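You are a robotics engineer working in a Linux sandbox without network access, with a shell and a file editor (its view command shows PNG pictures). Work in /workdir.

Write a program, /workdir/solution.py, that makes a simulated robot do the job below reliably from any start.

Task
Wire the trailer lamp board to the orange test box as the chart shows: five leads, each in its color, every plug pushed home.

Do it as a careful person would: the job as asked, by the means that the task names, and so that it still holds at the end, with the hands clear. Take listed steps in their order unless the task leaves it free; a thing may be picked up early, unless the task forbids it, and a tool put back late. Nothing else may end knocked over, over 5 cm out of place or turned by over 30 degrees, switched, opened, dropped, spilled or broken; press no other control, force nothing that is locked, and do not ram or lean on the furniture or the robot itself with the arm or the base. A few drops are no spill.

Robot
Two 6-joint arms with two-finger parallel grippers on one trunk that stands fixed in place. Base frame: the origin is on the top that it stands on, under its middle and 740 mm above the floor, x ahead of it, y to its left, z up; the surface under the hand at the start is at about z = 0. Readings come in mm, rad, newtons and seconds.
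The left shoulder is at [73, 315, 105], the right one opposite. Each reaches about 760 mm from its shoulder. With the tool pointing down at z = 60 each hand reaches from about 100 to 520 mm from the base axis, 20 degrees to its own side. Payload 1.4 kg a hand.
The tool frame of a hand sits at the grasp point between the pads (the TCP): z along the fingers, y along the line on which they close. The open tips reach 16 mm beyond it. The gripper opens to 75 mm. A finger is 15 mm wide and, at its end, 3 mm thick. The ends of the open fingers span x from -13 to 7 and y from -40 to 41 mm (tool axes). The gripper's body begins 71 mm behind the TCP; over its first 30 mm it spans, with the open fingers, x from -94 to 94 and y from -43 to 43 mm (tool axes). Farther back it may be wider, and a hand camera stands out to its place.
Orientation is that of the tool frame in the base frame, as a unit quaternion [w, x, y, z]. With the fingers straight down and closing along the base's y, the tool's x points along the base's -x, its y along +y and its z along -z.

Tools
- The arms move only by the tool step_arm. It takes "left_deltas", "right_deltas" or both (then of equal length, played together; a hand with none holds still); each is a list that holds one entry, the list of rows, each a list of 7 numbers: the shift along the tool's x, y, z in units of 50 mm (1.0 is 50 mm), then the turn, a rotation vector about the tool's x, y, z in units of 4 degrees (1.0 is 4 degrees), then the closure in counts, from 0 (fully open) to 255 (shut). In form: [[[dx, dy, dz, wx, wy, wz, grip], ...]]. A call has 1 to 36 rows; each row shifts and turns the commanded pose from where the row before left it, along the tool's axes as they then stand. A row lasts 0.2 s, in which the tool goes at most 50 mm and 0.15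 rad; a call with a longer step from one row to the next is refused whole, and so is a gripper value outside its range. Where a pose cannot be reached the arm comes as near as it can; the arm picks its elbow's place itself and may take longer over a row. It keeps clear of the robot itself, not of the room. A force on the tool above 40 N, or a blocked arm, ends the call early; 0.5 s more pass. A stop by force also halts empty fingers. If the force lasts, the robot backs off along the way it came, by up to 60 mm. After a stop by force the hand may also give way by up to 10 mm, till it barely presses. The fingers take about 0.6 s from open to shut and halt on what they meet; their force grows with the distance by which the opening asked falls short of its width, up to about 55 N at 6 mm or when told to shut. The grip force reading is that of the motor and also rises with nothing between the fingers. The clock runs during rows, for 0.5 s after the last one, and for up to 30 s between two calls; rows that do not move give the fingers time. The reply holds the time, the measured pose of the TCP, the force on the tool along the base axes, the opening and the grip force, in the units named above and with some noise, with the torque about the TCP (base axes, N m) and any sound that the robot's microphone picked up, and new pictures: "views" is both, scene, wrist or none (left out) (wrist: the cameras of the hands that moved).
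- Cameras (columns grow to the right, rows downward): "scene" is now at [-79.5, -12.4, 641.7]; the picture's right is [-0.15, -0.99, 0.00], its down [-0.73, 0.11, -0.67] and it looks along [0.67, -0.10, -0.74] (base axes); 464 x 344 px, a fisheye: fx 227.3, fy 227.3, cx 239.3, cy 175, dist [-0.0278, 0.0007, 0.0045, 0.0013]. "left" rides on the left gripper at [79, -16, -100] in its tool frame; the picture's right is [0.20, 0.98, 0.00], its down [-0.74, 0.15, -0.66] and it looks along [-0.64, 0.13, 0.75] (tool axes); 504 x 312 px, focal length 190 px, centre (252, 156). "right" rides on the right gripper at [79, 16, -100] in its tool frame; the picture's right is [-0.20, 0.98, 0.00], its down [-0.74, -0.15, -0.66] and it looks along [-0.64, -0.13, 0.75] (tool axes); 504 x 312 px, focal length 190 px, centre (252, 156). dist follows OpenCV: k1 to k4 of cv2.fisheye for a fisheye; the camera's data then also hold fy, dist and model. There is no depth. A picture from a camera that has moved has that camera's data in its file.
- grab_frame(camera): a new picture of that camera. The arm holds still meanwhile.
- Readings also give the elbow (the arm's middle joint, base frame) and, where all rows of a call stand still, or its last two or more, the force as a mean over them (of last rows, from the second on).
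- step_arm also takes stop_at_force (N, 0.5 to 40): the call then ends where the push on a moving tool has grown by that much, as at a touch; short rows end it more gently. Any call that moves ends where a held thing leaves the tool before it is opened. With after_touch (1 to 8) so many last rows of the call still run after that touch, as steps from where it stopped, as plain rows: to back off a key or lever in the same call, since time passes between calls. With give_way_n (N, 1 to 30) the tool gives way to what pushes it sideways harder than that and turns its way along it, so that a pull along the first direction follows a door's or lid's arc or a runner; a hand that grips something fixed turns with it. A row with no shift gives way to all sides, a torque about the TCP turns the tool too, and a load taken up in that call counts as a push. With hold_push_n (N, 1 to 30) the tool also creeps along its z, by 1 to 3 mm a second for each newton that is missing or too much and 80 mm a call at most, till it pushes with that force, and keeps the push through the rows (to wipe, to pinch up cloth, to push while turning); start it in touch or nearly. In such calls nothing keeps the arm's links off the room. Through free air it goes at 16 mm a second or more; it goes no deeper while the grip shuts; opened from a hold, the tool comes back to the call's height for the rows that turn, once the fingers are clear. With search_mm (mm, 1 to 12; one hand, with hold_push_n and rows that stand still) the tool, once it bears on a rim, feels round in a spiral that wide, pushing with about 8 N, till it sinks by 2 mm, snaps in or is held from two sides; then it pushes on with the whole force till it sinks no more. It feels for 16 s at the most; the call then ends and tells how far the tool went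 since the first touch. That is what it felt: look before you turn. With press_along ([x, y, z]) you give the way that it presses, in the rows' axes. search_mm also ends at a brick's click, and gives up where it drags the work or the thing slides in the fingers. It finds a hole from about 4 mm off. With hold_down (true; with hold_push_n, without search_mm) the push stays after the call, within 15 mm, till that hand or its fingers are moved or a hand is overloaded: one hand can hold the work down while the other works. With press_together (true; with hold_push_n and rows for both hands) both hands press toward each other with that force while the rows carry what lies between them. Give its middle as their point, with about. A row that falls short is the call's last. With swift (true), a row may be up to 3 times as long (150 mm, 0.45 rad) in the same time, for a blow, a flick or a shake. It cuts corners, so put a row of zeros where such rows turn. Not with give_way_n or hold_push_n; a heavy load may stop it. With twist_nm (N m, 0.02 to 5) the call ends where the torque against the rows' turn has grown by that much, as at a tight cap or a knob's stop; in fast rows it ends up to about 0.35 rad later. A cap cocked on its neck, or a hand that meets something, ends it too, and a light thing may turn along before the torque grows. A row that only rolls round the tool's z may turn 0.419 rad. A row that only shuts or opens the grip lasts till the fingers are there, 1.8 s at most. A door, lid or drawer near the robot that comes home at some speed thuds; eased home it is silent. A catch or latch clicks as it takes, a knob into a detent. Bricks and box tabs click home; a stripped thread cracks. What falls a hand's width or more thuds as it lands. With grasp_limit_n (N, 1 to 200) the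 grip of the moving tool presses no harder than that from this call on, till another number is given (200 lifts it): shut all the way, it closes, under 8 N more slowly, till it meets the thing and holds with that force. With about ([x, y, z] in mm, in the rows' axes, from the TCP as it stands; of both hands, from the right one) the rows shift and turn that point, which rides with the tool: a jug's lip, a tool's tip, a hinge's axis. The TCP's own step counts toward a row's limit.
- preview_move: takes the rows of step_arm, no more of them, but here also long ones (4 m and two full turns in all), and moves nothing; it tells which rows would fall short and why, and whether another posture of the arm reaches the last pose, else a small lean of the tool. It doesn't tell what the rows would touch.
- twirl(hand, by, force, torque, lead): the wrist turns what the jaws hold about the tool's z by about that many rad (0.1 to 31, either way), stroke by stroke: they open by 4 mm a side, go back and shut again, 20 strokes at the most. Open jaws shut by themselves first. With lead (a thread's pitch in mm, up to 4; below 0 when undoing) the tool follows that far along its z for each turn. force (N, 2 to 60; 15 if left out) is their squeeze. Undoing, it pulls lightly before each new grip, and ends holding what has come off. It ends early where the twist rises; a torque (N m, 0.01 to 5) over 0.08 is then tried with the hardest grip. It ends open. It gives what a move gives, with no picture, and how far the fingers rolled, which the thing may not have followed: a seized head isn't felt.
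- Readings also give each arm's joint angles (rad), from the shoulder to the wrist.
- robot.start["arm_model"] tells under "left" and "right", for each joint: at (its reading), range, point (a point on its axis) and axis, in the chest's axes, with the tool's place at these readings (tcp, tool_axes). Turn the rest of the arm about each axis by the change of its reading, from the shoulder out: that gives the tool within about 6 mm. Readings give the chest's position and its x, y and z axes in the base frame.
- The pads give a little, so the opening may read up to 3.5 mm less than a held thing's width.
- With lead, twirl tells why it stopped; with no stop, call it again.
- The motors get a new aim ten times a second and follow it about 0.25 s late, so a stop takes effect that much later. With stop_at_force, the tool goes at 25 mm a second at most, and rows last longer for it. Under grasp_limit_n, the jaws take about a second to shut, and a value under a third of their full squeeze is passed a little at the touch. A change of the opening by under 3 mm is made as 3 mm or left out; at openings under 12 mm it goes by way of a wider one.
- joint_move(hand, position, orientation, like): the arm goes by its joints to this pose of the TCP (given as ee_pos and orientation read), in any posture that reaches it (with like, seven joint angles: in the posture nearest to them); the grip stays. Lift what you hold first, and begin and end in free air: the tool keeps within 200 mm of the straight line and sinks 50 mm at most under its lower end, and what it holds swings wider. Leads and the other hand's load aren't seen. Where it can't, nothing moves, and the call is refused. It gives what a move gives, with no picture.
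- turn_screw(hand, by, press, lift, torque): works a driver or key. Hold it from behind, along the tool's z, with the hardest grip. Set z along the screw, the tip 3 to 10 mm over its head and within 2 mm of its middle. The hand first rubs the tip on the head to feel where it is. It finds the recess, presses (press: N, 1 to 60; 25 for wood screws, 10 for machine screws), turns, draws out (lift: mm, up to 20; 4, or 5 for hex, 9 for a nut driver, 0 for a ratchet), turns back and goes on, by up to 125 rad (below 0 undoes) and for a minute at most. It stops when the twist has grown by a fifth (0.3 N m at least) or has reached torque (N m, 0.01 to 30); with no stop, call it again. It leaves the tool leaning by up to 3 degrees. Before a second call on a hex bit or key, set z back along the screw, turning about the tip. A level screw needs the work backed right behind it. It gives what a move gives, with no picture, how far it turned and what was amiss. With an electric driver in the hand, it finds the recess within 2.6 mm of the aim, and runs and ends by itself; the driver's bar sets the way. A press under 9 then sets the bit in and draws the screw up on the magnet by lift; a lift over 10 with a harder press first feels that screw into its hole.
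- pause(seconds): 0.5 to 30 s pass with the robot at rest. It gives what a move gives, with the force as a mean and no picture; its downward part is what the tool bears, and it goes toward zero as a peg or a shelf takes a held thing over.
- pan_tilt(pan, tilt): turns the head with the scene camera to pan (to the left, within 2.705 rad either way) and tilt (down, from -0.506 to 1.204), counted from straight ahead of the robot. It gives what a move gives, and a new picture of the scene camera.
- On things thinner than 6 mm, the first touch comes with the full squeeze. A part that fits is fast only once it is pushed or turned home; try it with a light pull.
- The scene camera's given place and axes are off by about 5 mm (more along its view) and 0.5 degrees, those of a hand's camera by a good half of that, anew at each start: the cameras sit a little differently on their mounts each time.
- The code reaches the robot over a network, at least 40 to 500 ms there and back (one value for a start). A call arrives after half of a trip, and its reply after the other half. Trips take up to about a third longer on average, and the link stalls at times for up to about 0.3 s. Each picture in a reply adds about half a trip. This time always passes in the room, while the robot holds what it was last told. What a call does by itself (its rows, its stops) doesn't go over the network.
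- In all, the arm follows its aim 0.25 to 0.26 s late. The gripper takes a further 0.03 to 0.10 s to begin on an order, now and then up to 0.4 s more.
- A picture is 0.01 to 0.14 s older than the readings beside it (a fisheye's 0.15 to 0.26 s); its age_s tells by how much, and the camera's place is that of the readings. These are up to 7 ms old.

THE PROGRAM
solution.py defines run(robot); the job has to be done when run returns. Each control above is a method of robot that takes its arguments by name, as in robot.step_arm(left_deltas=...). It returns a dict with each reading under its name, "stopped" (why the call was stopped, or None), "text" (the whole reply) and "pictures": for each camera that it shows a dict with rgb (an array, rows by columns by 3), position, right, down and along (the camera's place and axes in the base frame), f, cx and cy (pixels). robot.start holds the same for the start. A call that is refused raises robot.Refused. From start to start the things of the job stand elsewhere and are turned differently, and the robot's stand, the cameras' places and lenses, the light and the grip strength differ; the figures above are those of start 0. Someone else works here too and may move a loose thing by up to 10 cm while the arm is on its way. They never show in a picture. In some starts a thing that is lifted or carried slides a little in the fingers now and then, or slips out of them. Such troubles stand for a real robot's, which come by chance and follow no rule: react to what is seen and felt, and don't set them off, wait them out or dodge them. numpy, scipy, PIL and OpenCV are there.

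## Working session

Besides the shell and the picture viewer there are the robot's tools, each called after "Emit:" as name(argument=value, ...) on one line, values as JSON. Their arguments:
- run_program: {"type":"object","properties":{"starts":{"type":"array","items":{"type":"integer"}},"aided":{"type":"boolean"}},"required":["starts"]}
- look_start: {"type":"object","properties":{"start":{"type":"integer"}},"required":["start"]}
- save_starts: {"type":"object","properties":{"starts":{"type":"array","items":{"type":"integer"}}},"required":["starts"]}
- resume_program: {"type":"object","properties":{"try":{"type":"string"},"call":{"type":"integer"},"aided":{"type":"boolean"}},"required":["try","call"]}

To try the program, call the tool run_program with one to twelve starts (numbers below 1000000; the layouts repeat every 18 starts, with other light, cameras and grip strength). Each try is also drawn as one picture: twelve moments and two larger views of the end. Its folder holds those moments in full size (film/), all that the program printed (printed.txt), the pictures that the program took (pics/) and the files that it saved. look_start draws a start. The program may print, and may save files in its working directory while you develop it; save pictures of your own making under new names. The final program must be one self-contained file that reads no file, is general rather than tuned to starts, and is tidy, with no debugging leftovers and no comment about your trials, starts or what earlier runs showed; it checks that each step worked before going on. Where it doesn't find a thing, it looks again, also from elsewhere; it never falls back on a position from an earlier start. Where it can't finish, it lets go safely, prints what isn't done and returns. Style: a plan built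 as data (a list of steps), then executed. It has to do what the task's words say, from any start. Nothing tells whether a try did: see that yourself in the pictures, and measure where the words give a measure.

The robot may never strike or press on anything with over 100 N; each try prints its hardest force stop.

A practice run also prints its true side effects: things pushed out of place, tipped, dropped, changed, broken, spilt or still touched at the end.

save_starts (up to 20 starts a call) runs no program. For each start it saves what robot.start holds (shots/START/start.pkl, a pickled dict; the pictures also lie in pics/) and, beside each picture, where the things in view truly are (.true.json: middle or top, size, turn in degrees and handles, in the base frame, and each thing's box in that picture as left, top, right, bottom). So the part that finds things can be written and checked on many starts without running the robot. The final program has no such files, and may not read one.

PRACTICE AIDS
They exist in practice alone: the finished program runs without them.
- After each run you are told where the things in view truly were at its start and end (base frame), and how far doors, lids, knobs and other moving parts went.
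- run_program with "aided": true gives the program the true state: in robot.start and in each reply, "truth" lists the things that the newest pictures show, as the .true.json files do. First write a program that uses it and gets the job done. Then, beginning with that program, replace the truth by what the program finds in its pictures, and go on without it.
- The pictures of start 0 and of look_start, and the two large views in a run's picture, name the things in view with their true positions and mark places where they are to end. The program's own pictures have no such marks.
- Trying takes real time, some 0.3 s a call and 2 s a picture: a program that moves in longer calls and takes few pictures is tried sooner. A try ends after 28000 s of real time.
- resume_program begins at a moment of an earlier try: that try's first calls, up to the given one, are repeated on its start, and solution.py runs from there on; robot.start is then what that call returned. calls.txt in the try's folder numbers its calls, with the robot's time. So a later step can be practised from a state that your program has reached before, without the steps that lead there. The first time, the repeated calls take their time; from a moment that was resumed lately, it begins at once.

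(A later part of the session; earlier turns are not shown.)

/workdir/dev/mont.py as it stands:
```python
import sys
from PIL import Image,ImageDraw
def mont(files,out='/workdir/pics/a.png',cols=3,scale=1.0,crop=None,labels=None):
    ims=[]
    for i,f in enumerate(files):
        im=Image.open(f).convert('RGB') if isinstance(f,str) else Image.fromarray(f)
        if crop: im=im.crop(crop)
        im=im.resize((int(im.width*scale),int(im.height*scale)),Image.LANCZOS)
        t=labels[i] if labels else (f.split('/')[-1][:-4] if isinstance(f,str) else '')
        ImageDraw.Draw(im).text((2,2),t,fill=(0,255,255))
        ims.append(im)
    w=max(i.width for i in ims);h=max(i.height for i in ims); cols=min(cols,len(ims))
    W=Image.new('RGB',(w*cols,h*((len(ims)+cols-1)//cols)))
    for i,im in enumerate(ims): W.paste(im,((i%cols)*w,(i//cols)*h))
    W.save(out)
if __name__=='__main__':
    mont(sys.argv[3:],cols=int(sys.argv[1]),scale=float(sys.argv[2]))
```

```bash
cd /workdir; sed -n 1,290p src/g_work.py
```

```text
# ---------------------------------------------------------------- looking for plugs

def viewpoints(bench, hand, spots):
    """Joint angles from which a hand's camera looks down on the bench, and which of some spots it then sees well."""
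    x = RANDOM.uniform([130, -1.9, 100, -0.7, 0.0, -1.9], [620, 1.9, 210, 0.7, 1.0, 1.9], (6000, 6))
    position = hand.chain.base + np.c_[x[:, 0] * np.cos(x[:, 1]), x[:, 0] * np.sin(x[:, 1]), x[:, 2]]
    T = leaning(position, x[:, 1] + x[:, 3], x[:, 4], x[:, 5])
    q, room = hand.joints(T)
    good = (room > 0.15) & (bench.on_table(position) > -60)
    q, T = q[good], T[good]
    good = (bench.clearance(hand, q) > 40) & (bench.apart(hand, q) > 40) & (bench.over_cords(hand, q) > 30)
    q, T = q[good], T[good]
    sight = (T @ hand.mount)[:, None, :3, 3] - spots
    return q, in_clear_view(hand, T, spots) & (size(sight) < 330) & (sight[..., 2] > 0.62 * size(sight))


def scan(bench, hands, spots, weights, most):
    """Yields pictures from different places, each with its hand, that cover the likeliest spots first."""
    weights, eyes = weights.copy(), [np.zeros(3)]
    for _ in range(most):
        hand = min(hands, key=lambda hand: size(spots[weights.argmax()] - hand.chain.base))
        if not bench.other(hand).kind:
            bench.park(bench.other(hand))
        q, sees = viewpoints(bench, hand, spots)
        eye = (hand.forward(q) @ hand.mount)[:, :3, 3]
        best = np.argmax(sees @ weights * np.minimum(size(eye[:, None] - eyes).min(1), 130) / (1 + 0.15 * size(q - hand.q)))
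        eyes.append(eye[best])
        weights[weights.argmax()] *= 0.5
        weights[sees[best]] *= 0.1
        bench.travel(hand, q[best])
        yield hand, hand.look()


def loose_plugs(bench, hand, picture, colour):
    """The plugs of a colour that lie on the table or on a panel, each with its score."""
    sight = PlugSight(picture, colour, hand.table)
    found = sight.lying(RADIUS, lambda points: (bench.off_panels(points) > 3) & (bench.on_table(points) > -15))
    for panel in bench.panels:
        found += [(0.8 * score, plug) for score, plug in sight.lying(panel.height + RADIUS, panel.under) if bench.off_panels(middle(plug)) > 6]
    note('look', hand, sight, *[plug for _, plug in found])  #dev
    return found


def survey_leads(bench):
    """Notes where each lead's plugs lie."""
    spots, best = bench_spots(bench), {}
    aside = np.abs(spots[:, 1] - bench.box.place[1])
    weights = np.exp(-((aside - 420) / 190) ** 4 - ((spots[:, 0] - 350) / 220) ** 4)
    for hand in bench.hands:
        own = (spots[:, 1] > bench.box.place[1]) == (hand is bench.left)
        for _, picture in scan(bench, [hand], spots[own], weights[own], 3):
            for colour in COLOURS:
                for score, plug in loose_plugs(bench, hand, picture, colour):
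                    if score > best.get(colour, 0):
                        best[colour], bench.last_seen[colour] = score, middle(plug)
    say('survey', {c: (float(round(best[c], 2)), bench.last_seen[c][:2].round().tolist()) for c in best})  #dev


def neighbours(hand, picture, plug):
    """How much of the table is taken up by cords and plugs: beside the sleeve and beside the pin, on the left and on the right."""
    level = pose(plug[:3, 3]) @ about(2, np.arctan2(plug[1, 2], plug[0, 2]))
    likes = np.max([likeness(picture.rgb, colour, hand.table) for colour in COLOURS], 0)
    return np.array([[sample(likes, picture.project(apply(level, [[a, side * b, 0] for a in along for b in across]))[None]).mean()
                      for side in (1, -1)]
                     for along, across in ((range(-26, -5, 2), range(11, 19, 2)), (range(3, 18, 2), range(6, 15, 2)))])


def find_plug(bench, grips, most):
    """A loose plug of the lead at hand, with the best of some grips (hand, kind, cost) for it and the hand's pose."""
    spots, ways = bench_spots(bench), []
    weights = 0.004 + np.exp(-(size(spots - bench.last_seen.get(bench.colour, spots.mean(0))) / 90) ** 2)
    for count, (viewer, picture) in enumerate(scan(bench, [hand for hand, _, _ in grips], spots, weights, most)):
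        for score, plug in loose_plugs(bench, viewer, picture, bench.colour):
            crowd = neighbours(viewer, picture, plug).max(1)
            for hand, kind, extra in grips:
                cost, T = plan_pick(bench, hand, plug, kind == "pin")
                misses = sum(way == (hand, kind) and size(place - middle(plug)) < 20 for way, place in bench.missed)
                if cost < 24:
                    cost += extra + 10 * crowd[int(kind == "pin")] + 40 * short(score, 0.55) + 10 * misses + 3 * RANDOM.random()
                    ways.append((cost, hand, kind, plug, T))
                else: say('   too awkward', hand.side, kind, cost.round(), plug[:3, 3].round(), plug[:2, 2])  #dev
        if ways and min(way[0] for way in ways) < 14 + 4 * count:
            say('found', bench.colour, 'views', count + 1, 'costs', np.sort([way[0] for way in ways])[:4])  #dev
            return min(ways, key=lambda way: way[0])[1:]
    say('costs', np.sort([way[0] for way in ways])[:4])  #dev
    raise Trouble(f"no {bench.colour} plug is seen where it can be taken")


def cord_votes(hand, picture, colour, points):
    """Whether a picture shows something thin of a colour at some points, and whether it has them in view."""
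    like = likeness(picture.rgb, colour, hand.table)
    thin = cv2.dilate(cv2.morphologyEx(like, cv2.MORPH_TOPHAT, np.ones((11, 11))), np.ones((5, 5))) > 0.4
    seen = in_clear_view(hand, picture.camera @ inv(hand.mount), points) & (size(points - picture.camera[:3, 3]) < 380)
    columns, rows = np.clip(picture.project(points), 0, 2 * picture.centre - 1).astype(int).T
    return np.array([thin[rows, columns] & seen, seen], float)


def find_cord(bench):
    """A hand and its pose for pinching the cord of the lead at hand, at a place on which several pictures agree."""
    space = np.vstack([level_grid(height, (0, -700), (620, 900), 5).reshape(-1, 3) for height in range(2, 140, 5)])
    gaps = bench.off_panels(space)
    space = space[(gaps > 8) & ((gaps < 80) | (space[:, 2] < 5)) & (bench.on_table(space) > 0)]
    spots, tally = bench_spots(bench), 0
    weights = 0.1 + np.exp(-(bench.off_panels(spots) / 100) ** 2)
    for most in (10, 3, 3):
        for hand, picture in scan(bench, bench.hands, spots, weights, most):
            tally = tally + cord_votes(hand, picture, bench.colour, space)
            note('cord', hand, PlugSight(picture, bench.colour, hand.table))  #dev
        share = tally[0] / (tally[1] + 1.5)
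        best = np.argsort(-share)[:300]
        spots, weights = space[best], share[best] ** 4
    cord, ways = space[share > 0.6], []
    STORE.setdefault('cords', []).append((len(LOG), space[share > 0.4], tally[:, share > 0.4]))  #dev
    for point in RANDOM.permutation(cord)[:40]:
        near = cord[size(cord - point) < 22]
        spreads, axes = np.linalg.eigh(np.cov(near[:, :2].T, bias=True))
        centre = np.maximum(cord[size(cord - point) < 12].mean(0) - 5 * UP, [-np.inf, -np.inf, RADIUS])
        along = pose(centre) @ about(2, np.arctan2(*axes[::-1, 1])) @ about(1, np.pi / 2) @ pose([0, 0, 18])
        for hand in bench.hands if spreads[1] > 40 + 2 * spreads[0] else []:
            cost, T = plan_pick(bench, hand, along, False)
            ways.append((cost + 0.3 * short(bench.over_cords(hand, hand.joints(T)[0]), 0) + 4 * RANDOM.random(), hand, T))
    say('   cord', len(cord), share.max(), np.sort([way[0] for way in ways])[:6])  #dev
    if not ways or min(way[0] for way in ways) > 45:
        raise Trouble(f"the {bench.colour} cord isn't seen where it can be taken")
    return min(ways, key=lambda way: way[0])[1:]


# ---------------------------------------------------------------- taking and passing plugs

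def between_pads(hand, plug):
    """The hold that closing the fingers on a plug gives."""
    local = inv(hand.pose) @ plug
    return pose(local[:3, 3] * [1, 0, 1]) @ about(1, angle_of(local))


def measure_hold(hand, colour):
    """Updates how the plug sits between the pads; the camera tells little of its distance and angle."""
    sight, guess = hand.sight(colour), hand.pose @ hand.hold
    plug, score = fit_plug([sight], guess, (3, 0.4, 3, 0.01, 0.02, 0))
    wide, wide_score = fit_plug([sight], guess, (8, 0.4, 8, 0.01, 0.03, 0))
    if wide_score > score + 0.08:
        plug, score = wide, wide_score
    ray = unit(plug[:3, 3] - sight.picture.camera[:3, 3])
    plug = pose(0.7 * ray * ((guess - plug)[:3, 3] @ ray)) @ plug
    note('hold', hand, sight, plug)  #dev
    say('   hold', hand.side, 'score', round(score, 2), 'off', (inv(guess) @ plug)[:3, 3], 'angle', np.degrees([angle_of(hand.hold), angle_of(inv(hand.pose) @ plug)]), hand.opening)  #dev
    if score > 0.22:
        hand.hold = inv(hand.pose) @ plug


def grips(hand, kind):
    least, most = {"pin": (0.8, 4.5), "cord": (0.3, 13.8)}.get(kind, (9.5, 13.8))
    return least < hand.opening < most


def pick(bench, hand, kind, plug, T):
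    """Takes a plug off the table, by its pin or its sleeve."""
    colour, by_pin = bench.colour, kind == "pin"
    say('pick', colour, hand.side, kind, plug[:3, 3], plug[:2, 2], 'angle', np.degrees(angle_of(inv(T) @ plug)).round(), 'tilt', np.degrees(T[2, 1]).round())  #dev
    bench.last_seen[colour] = middle(plug)
    bench.missed.append(((hand, kind), middle(plug)))
    if not bench.other(hand).kind:
        bench.park(bench.other(hand))
    hand.open_to(30)
    bench.travel(hand, hand.joints(raised(T, 45))[0])
    link = inv(plug) @ T
    for height, least in ((14, 0.27), (4, 0)):
        sight = hand.sight(colour)
        seen, score = fit_plug([sight], plug, (0, 4, 4, 0.1, 0, 0), pull=0.002)
        note('pick', hand, sight, seen)  #dev
        say('   seen', round(score, 2), (inv(plug) @ seen)[:3, 3])  #dev
        if score < least:
            raise Trouble(f"the {colour} plug is no longer where it was seen")
        if score > 0.27:
            plug, picture = seen, sight.picture
        hand.line(raised(plug @ link, height))
    crowd = neighbours(hand, picture, plug)[0] > 0.45
    width = 18 if by_pin else 24
    aside = np.cross(UP, plug[:3, 2]) * (int(crowd[1]) - int(crowd[0])) * (width / 2 - (4 if by_pin else 5.5))
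    say('   crowd', neighbours(hand, picture, plug).ravel() * 10, aside)  #dev
    hand.open_to(width)
    tips = [[x, side * (hand.opening / 2 + 3), 15.3] for x in (-5.7, 6.1) for side in (1, -1)]
    for _ in range(3):
        goal = pose(aside) @ plug @ link
        hand.settle(raised(goal, 12 if crowd.any() else 4))
        hand.press(raised(goal, -2), 1.5)
        eye, rise = picture.camera[:3, 3], apply(hand.pose, tips)[:, 2].min() + 0.8 + RADIUS - plug[2, 3]
        plug = pose((plug[:3, 3] - eye) * np.clip(rise, -4, 4) / (plug[2, 3] - eye[2])) @ plug
        miss = (inv(pose(aside) @ plug) @ hand.pose @ inv(link))[:3, 3]
        say('   down', 'rise', rise.round(1), 'miss', miss)  #dev
        if abs(miss[2]) < (1.7 if by_pin else 4) and abs(miss[1]) < 4:
            break
        hand.line(raised(hand.pose, 5), free=False)
    else:
        hand.press(raised(pose(aside) @ plug @ link, -2), 1.5)
    hold = between_pads(hand, plug)
    hand.open_to(0)
    say('   closed', hand.opening)  #dev
    if not grips(hand, kind):
        raise Trouble(f"the {hand.side} hand missed the {colour} plug")
    hand.hold, hand.kind = hold, kind
    bench.missed.pop()
    bench.last_way = UP
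    hand.line(raised(plug @ link, 45))


def hoist(bench, hand):
    """Lifts the held end till the lead hangs free; where the cord may run under a panel, straight up from there."""
    place = hand.pose[:3, 3]
    cord = apply(hand.pose @ hand.hold, np.linspace(TAIL, 6 * TAIL, 10)) * [1, 1, 0]
    covered = cord[bench.off_panels(cord + RADIUS * UP) < 0]
    if len(covered) and place[2] < 70:
        q, room = reaching(hand, covered.mean(0) + 170 * UP)
        say('   covered', covered.mean(0), room, bench.clearance(hand, q))  #dev
        if room[0] > 0.1 and bench.clearance(hand, q[0]) > 15 and bench.over_cords(hand, q[0]) > 15:
            place = covered.mean(0)
            bench.travel(hand, q[0], pace=GENTLY)
    bench.travel(hand, aloft(hand, place), pace=22)
    peek(bench, 'hoisted', hand)  #dev


def shake_free(bench, hand):
    """Swings the hanging lead over open ground, so that another one that has come along with it falls off."""
    bench.travel(hand, aloft(hand, open_ground(bench, hand)), pace=22)
    for way in [[25, -25, 0], [25, 25, 0]] * 2:
        hand.send(np.outer([1, -1, -1, 1] * 4 + [0] * 4, np.r_[way @ hand.pose[:3, :3], 0, 0, 0]))
    peek(bench, 'shaken', hand)  #dev


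def lay_out(bench, hand):
    """Lets the lead's free end down on bare table within the right hand's reach."""
    if not bench.other(hand).kind:
        bench.park(bench.other(hand))
    hoist(bench, hand)
    spot, path = plan_laying(bench, hand)
    bench.travel(hand, aloft(hand, spot), pace=20)
    bench.robot.pause(seconds=2)
    peek(bench, 'high', hand)  #dev
    hand.follow(path, pace=16)
    peek(bench, 'low', hand)  #dev
    bench.last_seen[bench.colour] = spot


def release(bench, hand):
    """Opens a hand and withdraws it along its fingers, so that no cord stays round them."""
    hand.hold = hand.kind = None
    hand.open_to(26)
    bench.park(hand, backing=2)


def put_down(bench, hand):
    """Lays the held plug on the nearest bare table and lets go."""
    spots = bench_spots(bench)
    spots = spots[bare(bench, spots) > 10]
    q, room = reaching(hand, spots + 35 * UP)
    cost = (1000 * short(room, 0.12) + size(spots - hand.pose[:3, 3]) + 3 * short(bare(bench, spots), 50)
            + 5 * short(bench.clearance(hand, q, 3), 30) + 5 * short(bench.apart(hand, q), 40) + 3 * short(bench.slack(hand, hand.forward(q)), 170))
    with suppress(Trouble):
        bench.travel(hand, q[cost.argmin()], pace=GENTLY)
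    bench.last_seen[bench.colour] = hand.pose[:3, 3] * [1, 1, 0]
    release(bench, hand)


def take_lead(bench):
    """Takes either end of the lead off the table."""
    hand, *way = find_plug(bench, [(bench.right, "pin", 0), (bench.left, "sleeve", 4), (bench.right, "sleeve", 8)], 12)
    pick(bench, hand, *way)
    hoist(bench, hand)
    if any(size(other - bench.last_seen[bench.colour]) < 280 for other in bench.other_leads()):
        shake_free(bench, hand)


def fetch_lead(bench):
    """Lifts a lead whose plugs can't be taken by its cord, and lays it on open ground."""
    hand, T = find_cord(bench)
    bench.park(bench.other(hand))
    hand.open_to(26)
    bench.travel(hand, hand.joints(raised(T, 60))[0])
    hand.line(raised(T, 5))
    hand.press(raised(T, -2), 1.5)
    peek(bench, 'pinch', hand); note('cord', hand, hand.sight(bench.colour))  #dev
    hand.open_to(0)
    say('   pinched', hand.side, T[:3, 3], hand.opening)  #dev
    if not grips(hand, "cord"):
        raise Trouble(f"the {hand.side} hand missed the {bench.colour} cord")
    hand.hold, hand.kind = np.eye(4), "cord"
    hand.line(raised(T, 45))
    bench.travel(hand, aloft(hand, T[:3, 3]), pace=GENTLY)
```

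```bash
cd /workdir; sed -n 291,540p src/g_work.py
```

```text
    bench.travel(hand, aloft(hand, open_ground(bench, hand)), pace=GENTLY)
    put_down(bench, hand)


def take_loose_end(bench):
    pick(bench, *find_plug(bench, [(bench.right, "pin", 0)], 4))


def take_other_end(bench):
    lay_out(bench, bench.left)
    take_loose_end(bench)


def move_lead(bench):
    lay_out(bench, bench.right)
    drop_right(bench)


def drop_left(bench):
    put_down(bench, bench.left)


def drop_right(bench):
    put_down(bench, bench.right)


def fit_offered(sights, giver):
    """The pose and score of a plug held by its pin, which may have slid or swung round between the pads."""
    expected, pivot = giver.pose @ giver.hold, pose(apply(giver.hold, [0, 0, 8]))
    plug, score = fit_plug(sights, expected, (3, 3, 3, 0.05, 0.05, 0))
    swung = giver.pose @ pivot @ about(1, rad(np.arange(-120, 121, 6))) @ inv(pivot) @ giver.hold
    for guess in (expected, swung[np.argmax(sights[-1].credit(swung))]):
        other, other_score = fit_plug(sights, guess, (7, 7, 7, 0.15, 0.15, 0))
        if other_score > score + 0.1:
            plug, score = other, other_score
    return plug, score


def hand_over(bench):
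    """Passes the plug from the right hand, which has it by the pin, to the left, which takes the sleeve from the back."""
    giver, taker, colour, hold = bench.right, bench.left, bench.colour, hold_behind(rad(25))
    anchors = [panel.sockets()[index, 1] for panel, index in bench.own_sockets()]
    given, roll = plan_meeting(bench, hold, np.array([bench.box.place[0] - 70, max(anchors + [bench.box.place[1]]) - 160, 180]))
    link = about(2, roll) @ inv(hold)
    bench.park(taker)
    bench.travel(giver, giver.joints(given)[0], pace=22)
    taker.open_to(34)
    for _ in range(3):
        sights = []
        bench.travel(taker, taker.joints(backed(giver.pose @ giver.hold @ link, 50))[0])
        for distance in (12, 0):
            sights.append(taker.sight(colour))
            giver.note(taker.reply)
            expected = giver.pose @ giver.hold
            plug, score = fit_offered(sights, giver)
            note('take', taker, sights[-1], plug)  #dev
            say('   seen', round(score, 2), (inv(expected) @ plug)[:3, 3], np.degrees(turn_of(inv(expected) @ plug)))  #dev
            if not grips(giver, "pin"):
                raise Trouble(f"the {colour} plug slipped out of the right hand")
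            plug = plug if score > 0.25 else expected
            if plug[:3, 2] @ expected[:3, 2] < np.cos(rad(12)) or taker.joints(plug @ link)[1] < 0.02:
                giver.hold = between_pads(giver, plug)
                raise Trouble(f"the {colour} plug has turned in the right hand")
            taker.line(backed(plug @ link, distance))
        taker.settle(plug @ link)
        taken = between_pads(taker, plug)
        taker.open_to(0)
        say('   closed', taker.opening)  #dev
        if grips(taker, "back"):
            break
        taker.open_to(34)
        taker.line(backed(taker.pose, 50))
    else:
        raise Trouble(f"the left hand can't take the {colour} plug over")
    giver.open_to(14)
    giver.hold, giver.kind, taker.hold, taker.kind = None, None, taken, "back"
    giver.line(backed(giver.pose, 45))
    taker.lit = taker.q
    measure_hold(taker, colour)
    bench.park(giver)


def review_hold(bench):
    """Goes back to where the left hand got its plug and sees how it sits now."""
    bench.travel(bench.left, bench.left.lit, pace=22)
    measure_hold(bench.left, bench.colour)


def carry(bench, poses):
    """Brings the left hand to the first of some poses. A right hand that holds the other end keeps up stage by stage."""
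    left, right = bench.hands
    goal = left.joints(poses[0])[0]
    if right.kind:
        stages = left.forward(np.linspace(left.q, goal, int(size((poses[0] - left.pose)[:3, 3]) / 125) + 2)[1:-1])
        for T in stages:
            q, room = left.joints(raised(T, short(T[2, 3], 170)))
            if room > 0.05:
                bench.travel(right, plan_waiting(bench, np.array([left.pose, left.forward(q)])), pace=GENTLY)
                bench.travel(left, q, pace=GENTLY)
        bench.travel(right, plan_waiting(bench, np.array([left.pose, *poses])), pace=GENTLY)
    bench.travel(left, goal, pace=GENTLY)


# ---------------------------------------------------------------- setting plugs

class Seat:
    """The left hand's work at one socket. Places are those of the pin's tip as the arm reads them."""

    def __init__(self, bench, panel, index):
        self.bench, self.hand, self.socket = bench, bench.left, panel.sockets()[index]
        self.turn, self.top = plan_insertion(bench, self.hand, self.hand.hold, self.socket)
        self.tip = apply(self.hand.hold, [0, 0, PIN])
        self.axes = about(2, self.turn)[:3, :2].T

    def over(self, height, aside=(0, 0), tilt=(0, 0)):
        mouth = pose(self.socket + aside @ self.axes, tilt @ self.axes)
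        return mouth @ upright((PIN + height) * UP, self.turn) @ inv(self.hand.hold)

    @property
    def place(self):
        return apply(self.hand.pose, self.tip)

    def aim(self):
        """Comes down over the socket as the camera shows it."""
        for height, reach in ((30, 22), (8, 0), (3, 0)):
            picture = self.hand.look()
            if not self.bench.inspect(picture):
                self.hand.line(self.over(self.top - PIN))
                raise Trouble("things on the bench have changed")
            rings = find_rings(picture, self.socket[2], self.socket - reach - 12, self.socket + reach + 12)
            near = [ring for ring in rings if size(ring - self.socket) < reach]
            centre, share = fit_ring(picture, near[0] if near else self.socket)
            note('hover', self.hand, PlugSight(picture, 'blue', self.hand.table), self.hand.pose @ self.hand.hold)  #dev
            say('   socket', (centre - self.socket)[:2], round(share, 2), len(near))  #dev
            if share > 0.5:
                self.socket = centre
            self.hand.line(self.over(height))

    def touch(self, aside):
        """Sets the tip down; gives how deep it sank and, if the ring shows, the way from the tip to its centre."""
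        self.hand.settle(self.over(2, aside), self.tip)
        self.hand.press(self.over(-3, aside), 4, self.tip)
        picture = self.hand.look()
        centre, share = fit_ring(picture, self.place - aside @ self.axes)
        depth, miss = self.socket[2] - self.place[2], centre - self.place
        note('touch', self.hand, PlugSight(picture, 'blue', self.hand.table), self.hand.pose @ self.hand.hold)  #dev
        say('   sunk', round(depth, 1), 'aside', np.array(aside), 'miss', self.axes @ miss, round(share, 2), np.array(self.hand.reply['left_ft_force']))  #dev
        return depth, miss + aside @ self.axes if share > 0.5 else np.zeros(3)

    def enter(self):
        """Feels the panel's level beside the hole, then tries the hole till the pin sinks in."""
        for _ in range(3):
            depth, miss = self.touch(np.array([0, 5.0]))
            self.socket = self.socket + miss + (2.5 - depth) * UP
            self.hand.line(self.over(3, (0, 5)), free=False)
            if abs(depth - 2.5) < 3:
                break
        for attempt, ahead in enumerate([0, 0, 0, 0, 1.5, -1.5, 3, -3, 5, -5, 7, -7, 9, -9, 2, -2, 4, -4, 6, -6]):
            depth, miss = self.touch(np.array([ahead, RANDOM.normal(0, 0.06 * attempt)]))
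            if depth > 4.7:
                self.socket = np.r_[self.place[:2], self.socket[2]]
                return True
            self.socket = self.socket + 0.7 * np.clip(miss, -4, 4)
            self.hand.line(self.over(3), free=False)
        return False

    def push_home(self):
        """Pushes till the plug snaps in, rocking it if it binds; then seats it with a last push and eases off."""
        rocks = [rad(lean) * np.array([np.cos(way), np.sin(way)]) for lean in (3, 6) for way in rad([90, 270, 0, 180])]
        self.hand.snapped = False
        for force, tilt in [(8, (0, 0)), (14, (0, 0))] + [(15, tilt) for tilt in rocks[:4]] + [(20, tilt) for tilt in [(0, 0)] + rocks]:
            with suppress(Trouble):
                self.hand.press(self.over(-PIN, tilt=tilt), force, self.tip)
            say('   pushed', force, np.degrees(tilt), self.hand.snapped, self.place - self.socket, np.array(self.hand.reply['left_ft_force']))  #dev
            if self.hand.snapped:
                break
        for force in (15, 4):
            with suppress(Trouble):
                self.hand.press(self.over(-PIN), force, self.tip)
        say('   eased', self.place - self.socket)  #dev
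        return self.hand.snapped


def insert(bench):
    """Sets the plug that the left hand holds in the next of its sockets, pushes it home and lets go."""
    hand, colour = bench.left, bench.colour
    panel, index = next(seat for seat in bench.seats(colour) if seat not in bench.plugged)
    seat = Seat(bench, panel, index)
    carry(bench, [seat.over(seat.top - PIN), seat.over(0)])
    peek(bench, 'top', hand)  #dev
    seat.aim()
    if not (seat.enter() and seat.push_home()):
        hand.line(seat.over(seat.top - PIN), free=False)
        raise Trouble(f"the {colour} plug doesn't go home in the {panel.name}")
    leave = seat.over(seat.top - PIN)
    hand.open_to(28)
    hand.hold = hand.kind = None
    bench.plugged[panel, index] = colour
    hand.line(backed(hand.pose, 30))
    note('after', hand, hand.sight(colour), upright(seat.socket))  #dev
    say('   truth', [(t['centre'], t['tilt']) for t in hand.reply.get('truth') or [] if t['name'] == colour + ' bullet plug'])  #dev
    hand.line(leave, pace=GENTLY)
    bench.inspect(hand.look())


def check_wiring(bench):
    """Looks over all sockets once more."""
    sockets = np.vstack([panel.sockets() for panel in bench.panels])
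    for _, picture in scan(bench, [bench.left], sockets, np.ones(len(sockets)), 3):
        bench.inspect(picture)
        note('check', bench.left, PlugSight(picture, 'blue', bench.left.table))  #dev


def withdraw(bench):
    for hand in bench.hands:
        bench.park(hand)


def unplug(bench):
    """Draws the end that is set out again, to get at the other by lifting the lead."""
    hand, colour, (panel, index) = bench.left, bench.colour, bench.own_sockets()[0]
    bench.park(bench.right)
    hand.hold = hold_behind(rad(25))
    seat = Seat(bench, panel, index)
    hand.open_to(28)
    bench.travel(hand, hand.joints(seat.over(seat.top - PIN))[0])
    hand.line(backed(seat.over(-PIN), 30))
    sight = hand.sight(colour)
    plug, score = fit_plug([sight], upright(seat.socket, seat.turn), (4, 4, 0, 0, 0, 0))
    note('unplug', hand, sight, plug)  #dev
    say('   seen', round(score, 2), plug[:3, 3] - seat.socket)  #dev
    if score > 0.25:
        seat.socket = plug[:3, 3]
    hand.line(seat.over(-PIN))
    hand.settle(seat.over(-PIN))
    hand.open_to(0)
    if not grips(hand, "back"):
        raise Trouble(f"the left hand missed the {colour} plug")
    for force in (6, 12, 18, 24):
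        hand.press(seat.over(-PIN + 4), -force, seat.tip)
        say('   pulled', force, seat.place - seat.socket, np.array(hand.reply['left_ft_force'])); peek(bench, 'pulled', hand)  #dev
        if seat.place[2] > seat.socket[2]:
            break
    else:
        hand.press(seat.over(-PIN), 0, seat.tip)
        raise Trouble(f"the {colour} plug doesn't come out")
    del bench.plugged[panel, index]
    hand.kind = "back"
    hand.line(seat.over(seat.top - PIN), free=False)
```

```bash
cd /workdir; cat dev/hdr.py dev/k3.py dev/o.sh; ls runs/ | tail -15; ls runs/037_start43 | head -20
```

```text
import pickle, os, time, traceback
np.set_printoptions(precision=1, suppress=True, linewidth=220)
OUT = open('out.txt', 'w') if 'runs' in os.getcwd() else None
def say(*a): print(f'[{len(LOG)}]', *a, file=OUT, flush=True)
LOG = []; STORE = {}; TRACE = []
class Spy:
    def __init__(s, robot): s.r = robot; s.start = robot.start; s.Refused = robot.Refused; STORE['start'] = robot.start; s.truth = {}
    def __getattr__(s, name):
        def call(**k):
            r = getattr(s.r, name)(**k)
            LOG.append(dict(r, call=name, args={a: b for a, b in k.items() if 'deltas' not in a}))
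            extra = [l for l in r['text'].split('\n') if l and not l.startswith(('left_', 'right_', 'chest', 'head pan', 'time_s', 'stops so far', 'heard: snap')) and 'joints allow' not in l]
            if name in ('step_arm', 'joint_move') and extra: say('   robot:', name, ' | '.join(extra)[:400])
            return r
        return call
def dump(bench=None):
    for k in list(STORE):
        if k == 'views': STORE[k] = [(s, p.__dict__, r) for s, p, r in STORE[k]]
    pickle.dump(dict(STORE, log=LOG), open('log.pkl', 'wb'))
def save(bench, name):
    pickle.dump(dict(n=len(LOG), hands=[{k: getattr(h, k) for k in ('offsets', 'foot', 'q', 'mount', 'aim', 'heading', 'bias', 'grip', 'hold', 'kind', 'table', 'lit')} for h in bench.hands], places=[p.place for p in bench.panels], patterns=[p.pattern for p in bench.panels], last_seen=bench.last_seen, edges=bench.edges, colour=bench.colour, plugged=[(bench.panels.index(p), i, c) for (p, i), c in bench.plugged.items()]), open(name + '.pkl', 'wb'))
def restore(bench, path):
    d = pickle.load(open(path, 'rb'))
    for h, s in zip(bench.hands, d['hands']): h.__dict__.update(s)
    for p, s in zip(bench.panels, d['places']): p.place = s
    for p, s in zip(bench.panels, d['patterns']): p.pattern = s
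    bench.edges = d.get('edges')
    bench.last_seen = d.get('last_seen', {}); bench.colour = d.get('colour')
    bench.plugged = {(bench.panels[p], i): c for p, i, c in d.get('plugged', [])}
def note(tag, hand, sight, *plugs):
    p = sight.picture
    STORE.setdefault('notes', []).append(dict(n=len(LOG), tag=tag, side=hand.side, pic=p.__dict__, plugs=plugs, pose=hand.pose, truth=hand.reply.get('truth')))
def resumed(robot, run, name):
    d = f'/workdir/runs/{run}/'
    spy = Spy(robot); now = robot.start; first = pickle.load(open(d + 'log.pkl', 'rb'))['start']
    spy.start = STORE['start'] = first
    relax = Hand.relax; Hand.relax = lambda s: None
    bench = Bench(spy); Hand.relax = relax
    restore(bench, d + name + '.pkl')
    for h in bench.hands: h.note(now)
    return bench
def peek(bench, tag, hand):
    if not bench.robot.start.get('truth'): return
    r = bench.robot.grab_frame(camera='scene'); STORE.setdefault('peeks', []).append((len(LOG), tag, r['pictures']['scene']['rgb']))
    say('   peek', tag, hand.pose[:3, 3].round(), 'lean', np.degrees(np.arccos(-hand.pose[2, 2])).round(), [(list(map(int, t['centre'])), t['tilt']) for t in r.get('truth') or [] if t['name'] == bench.colour + ' bullet plug' or tag == 'pulled' and 'box' in t['name']])
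def run(robot):
    try:
        bench = Bench(Spy(robot)); execute(bench, PREPARATION); save(bench, 'cal')
        rng = np.random.default_rng(int(abs(bench.box.place[0]) * 1000))
        plan = make_plan(bench); order = list(dict.fromkeys(s[0] for s in plan))[:5]
        for n, colour in enumerate(order):
            if n in (1, 2, 4):
                execute(bench, [(colour, IDLE, take_lead)] * 2)
                for h in bench.hands:
                    if h.kind:
                        with suppress(Trouble):
                            bench.park(bench.other(h))
                            p = apply(bench.board.frame(), [rng.uniform(-130, 50), rng.uniform(-220, 220), 0])
                            bench.travel(h, aloft(h, p), pace=20)
                        h.open_to(26); bench.robot.pause(seconds=3); say('DROPPED', colour); bench.robot.pan_tilt(pan=0.3, tilt=0.9)
                        take_stock(bench); peek(bench, 'dropped', h)
            execute(bench, [(colour, s, a) for s, a in ROUTE * 3])
        execute(bench, [(None, IDLE, check_wiring), (None, IDLE, withdraw)])
        say('END', len(bench.plugged), bench.left.reply['time_s'], round(time.process_time())); print(len(bench.plugged))
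    except Exception: say(traceback.format_exc())
    finally: dump()
#!/bin/sh
# usage: o.sh RUN from to [pattern]
grep -vE "stops so far: [0-9]+, the hardest at [0-9]+ N$|heard: snap$" /workdir/runs/$1/out.txt | awk -F'[][]' -v a=${2:-0} -v b=${3:-99999} '$2>=a && $2<=b' | grep -E "${4:-.}" | sed 's/  */ /g; s/\[ /[/g; s/ \]/]/g' | cut -c1-${W:-170}
034_start19
035_start19
036_start19
037_start36
037_start37
037_start38
037_start39
037_start40
037_start41
037_start42
037_start43
037_start44
037_start48
037_start49
037_start53
cal.pkl
calls.txt
film
film.png
log.pkl
out.txt
pics
printed.txt
s1014.pkl
s103.pkl
s1047.pkl
s1077.pkl
s1098.pkl
s1134.pkl
s1140.pkl
s123.pkl
s150.pkl
s166.pkl
s2.pkl
s200.pkl
```

```bash
cd /workdir; grep -n -B4 "out of reach" runs/037_start43/printed.txt | cut -c1-170 | head -70
```

```text
1:take_lead: the right arm was stopped: out of reach
2:drop_left: the left arm was stopped: out of reach
3-hand_over: the white plug slipped out of the right hand
4:take_lead: the right arm was stopped: out of reach
5:take_lead: the right arm was stopped: out of reach
6-fetch_lead: the left hand missed the white cord
7:take_lead: the right arm was stopped: out of reach
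8:take_lead: the left arm was stopped: out of reach
```

```bash
cd /workdir; for s in 36 38 43 44 49 53; do echo == $s; grep -B2 "TROUBLE.*out of reach" runs/037_start$s/out.txt | grep -v "^--" | sed 's/  */ /g' | cut -c1-260 | head -9; done
```

```text
== 36
[72] seen 1.07 [-0. -0.1 -1.7]
[73] robot: step_arm right hand out of reach, approached as far as the arm can: row 1 (row 1: the arm would meet the robot's body; short by 5.0 mm and 0.017 rad)
[74] TROUBLE the right arm was stopped: out of reach 
[577] settle [0.4] 
[578] robot: step_arm right hand out of reach, approached as far as the arm can: row 9 (row 9: the arm would meet the robot's body; short by 3.0 mm and 0.0 rad)
[579] TROUBLE the right arm was stopped: out of reach 
[1418] STEP yellow ('sleeve', 'pin', 0) drop_left 3287
[1423] robot: step_arm left hand out of reach, approached as far as the arm can: row 1 (row 1: the arm would meet the robot's body; short by 5.0 mm and 0.035 rad)
[1424] TROUBLE the left arm was stopped: out of reach 
== 38
[92] peek high [118. 10. 512.] lean 78.0 [([92, 52, 140], 5), ([110, 12, 503], 13)]
[94] robot: step_arm right hand out of reach, approached as far as the arm can: row 8 (row 8: the arm would meet the other arm; short by 9.0 mm and 0.0 rad)
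[95] TROUBLE the right arm was stopped: out of reach 
== 43
[239] seen 0.45 [ 0. 0.4 -18.5]
[240] robot: step_arm right hand out of reach, approached as far as the arm can: row 1 (row 1: the arm would meet the robot's body; short by 7.0 mm and 0.017 rad)
[241] TROUBLE the right arm was stopped: out of reach 
[297] STEP brown ('sleeve', 'pin', 0) drop_left 661
[304] robot: step_arm left hand out of reach, approached as far as the arm can: row 31 (row 31: the arm can't take that pose from this posture; short by 4.0 mm and 0.017 rad)
[305] TROUBLE the left arm was stopped: out of reach 
[546] pick white right pin [ 64.5 178.8 6.5] [0.2 1. ] angle -80.0 tilt 8.0
[548] robot: step_arm right hand out of reach, approached as far as the arm can: row 13 (row 13: the arm would meet the robot's body; short by 20.0 mm and 0.052 rad)
[549] TROUBLE the right arm was stopped: out of reach 
== 44
[695] seen 0.93 [0. 0.4 1.1]
[696] robot: step_arm right hand out of reach, approached as far as the arm can: row 3 (row 3: the arm would meet the robot's body; short by 5.0 mm and 0.0 rad)
[697] TROUBLE the right arm was stopped: out of reach 
== 49
[268] seen 0.27 [0. 5.3 2.7]
[269] robot: step_arm right hand out of reach, approached as far as the arm can: row 6 (row 6: the arm would meet the other arm; short by 4.0 mm and 0.035 rad)
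[270] TROUBLE the right arm was stopped: out of reach 
[862] settle [1.6 1.5 1. ] 
[863] robot: step_arm right hand out of reach, approached as far as the arm can: row 6 (row 6: the arm would meet the other arm; short by 4.0 mm and 0.017 rad)
[864] TROUBLE the right arm was stopped: out of reach 
== 53
[926] STEP yellow ('sleeve', 'pin', 0) drop_left 2207
[930] robot: step_arm left hand out of reach, approached as far as the arm can: row 5 (row 5: the arm would meet the other arm; short by 11.0 mm and 0.0 rad)
[931] TROUBLE the left arm was stopped: out of reach 
[936] meet -85 cost [10.6 10.7 10.6 11.1] [224. -25. 181.] roll 119.0 pin [ 0.7 -0.3 -0.6] giver [-0.2 0.7 -0.7] taker [ 0.4 -0.3 -0.9]
[937] robot: step_arm left hand out of reach, approached as far as the arm can: row 1 (row 1: the arm would meet the other arm; short by 4.0 mm and 0.0 rad)
[938] TROUBLE the left arm was stopped: out of reach 
[943] meet -85 cost [10.7 10.6 10.8 11.6] [229. -18. 182.] roll 119.0 pin [ 0.7 -0.2 -0.6] giver [-0.3 0.7 -0.7] taker [ 0.4 -0.3 -0.9]
[944] robot: step_arm left hand out of reach, approached as far as the arm can: row 1 (row 1: the arm would meet the other arm; short by 6.0 mm and 0.017 rad)
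[945] TROUBLE the left arm was stopped: out of reach 
```

```bash
cd /workdir; grep -l "would meet" runs/*/out.txt | wc -l; grep -c "would meet the robot" runs/*/out.txt | grep -v ":0"; echo; grep -c "would meet the other" runs/*/out.txt | grep -v ":0"; cat dev/lib.py | head -40; cat dev/ed.py
```

```text
26
runs/013_start0/out.txt:1
runs/021_start0/out.txt:1
runs/023_start0/out.txt:3
runs/024_start0/out.txt:5
runs/024_start1/out.txt:2
runs/024_start2/out.txt:3
runs/024_start5/out.txt:1
runs/026_start13/out.txt:1
runs/027_start27/out.txt:2
runs/037_start36/out.txt:8
runs/037_start43/out.txt:6
runs/037_start44/out.txt:1

runs/018_start0/out.txt:1
runs/020_start0/out.txt:2
runs/024_start4/out.txt:4
runs/026_start10/out.txt:2
runs/026_start11/out.txt:1
runs/026_start12/out.txt:1
runs/026_start13/out.txt:2
runs/026_start14/out.txt:6
runs/026_start15/out.txt:2
runs/026_start16/out.txt:1
runs/026_start6/out.txt:1
runs/026_start8/out.txt:4
runs/037_start38/out.txt:1
runs/037_start49/out.txt:2
runs/037_start53/out.txt:6
import pickle,sys,glob,json; sys.path.insert(0,'/workdir/dev')
from mont import mont
import numpy as np
np.set_printoptions(precision=2,suppress=True,linewidth=200)
def src(*names):
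    return '\n'.join(open(f).read() for f in sorted(glob.glob('/workdir/src/*.py')) if not names or f.split('/')[-1][0] in names)
def start(i): return pickle.load(open(f'/workdir/shots/{i}/start.pkl','rb'))
def log(run): return pickle.load(open(sorted(glob.glob(f'/workdir/runs/{run}*/log.pkl'),key=len)[0],'rb'))
def zoom(rgb,c,h,k,lines=(),dots=(),gamma=1):
    import cv2
    x,y=np.round(c).astype(int); M=np.array([[k,0,(h-x+.5)*k-.5],[0,k,(h-y+.5)*k-.5]],float)
    im=cv2.warpAffine(rgb,M,(int(2*h*k),int(2*h*k)),flags=cv2.INTER_CUBIC); im=(255*(im/255.)**gamma).astype(np.uint8)
    f=lambda u:np.round(((np.asarray(u)-[x-h,y-h])*k-.5)*16).astype(np.int32)
    for l in lines: cv2.polylines(im,[f(l)],False,(0,255,255),1,cv2.LINE_AA,4)
    for d,col in zip(dots,[(255,0,255),(0,255,255),(255,255,0),(255,0,0)]):
        for u in d: cv2.circle(im,tuple(map(int,f(u))),16,col,-1,cv2.LINE_AA,4)
    return im
def topic(d):
    p=Picture.__new__(Picture); p.__dict__.update(d); return p
def tplugs(truth,colour=''):
    out=[]
    for t in truth or []:
        if 'plug' in t['name'] and t['name'].startswith(colour):
            a=np.radians(t['yaw']+90); out.append((t['name'].split()[0],np.array(t['centre'],float),np.array([np.cos(a),np.sin(a),0]),t))
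    return out
def plug_lines(p,P):
    l=inv(p.camera)@P; f,a=l[:3,3],l[:3,2]; s=unit(np.cross(a,f)); t=np.cross(a,s); ph=np.linspace(-np.pi/2,np.pi/2,12)[:,None]
    arc=6.5*(np.sin(ph)*s+np.cos(ph)*t); fc=np.sign(-a@f); rear=6.5*(np.sin(ph)*s+fc*np.cos(ph)*t)
    L=[np.vstack([f+arc,(f-28*a+rear)[::-1],f+arc[:1]]),np.array([f+2*s,f+2*s+14*a,f-2*s+14*a,f-2*s])]
    return [p.project(x,np.eye(4)) for x in L]
def tablecol(pics):
    c=np.vstack([chroma(p.rgb[:100:3,::3]).reshape(-1,2) for p in pics]); return np.median(c,0)
def bench_of(run,name='cal'):
    class R:
        start=pickle.load(open(f'/workdir/shots/{int(run.split("start")[1])%18}/start.pkl','rb')) if int(run.split('start')[1])<18 else log(run)['start']; Refused=KeyError
        def joint_move(s,**k): return s.start
    b=Bench(R()); d=pickle.load(open(sorted(glob.glob(f'/workdir/runs/{run}*/{name}.pkl'),key=len)[0],'rb'))
    for h,s in zip(b.hands,d['hands']): h.__dict__.update(s)
    b.box.place,b.board.place=d['places']; b.last_seen=d['last_seen']; b.colour=d['colour']; b.plugged={(b.panels[p],i):c for p,i,c in d['plugged']}
    b.robot.pan_tilt=b.robot.pause=lambda **k:None; b.robot.grab_frame=lambda **k:dict(pictures=dict(scene=pickle.load(open(f'/workdir/pics/head{int(run.split("start")[1])%18}.pkl','rb'))))
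def edit(p,*pairs):
    p='/workdir/'+p; s=open(p).read()
    for a,b in pairs:
        assert s.count(a)==1,(p,a,s.count(a))
        s=s.replace(a,b)
    open(p,'w').write(s)
def swap(p,first,nxt,text):
    p='/workdir/'+p; s=open(p).read(); a=s.index(first); b=s.index(nxt,a+1) if nxt else len(s)
    open(p,'w').write(s[:a]+text+s[b:])
```

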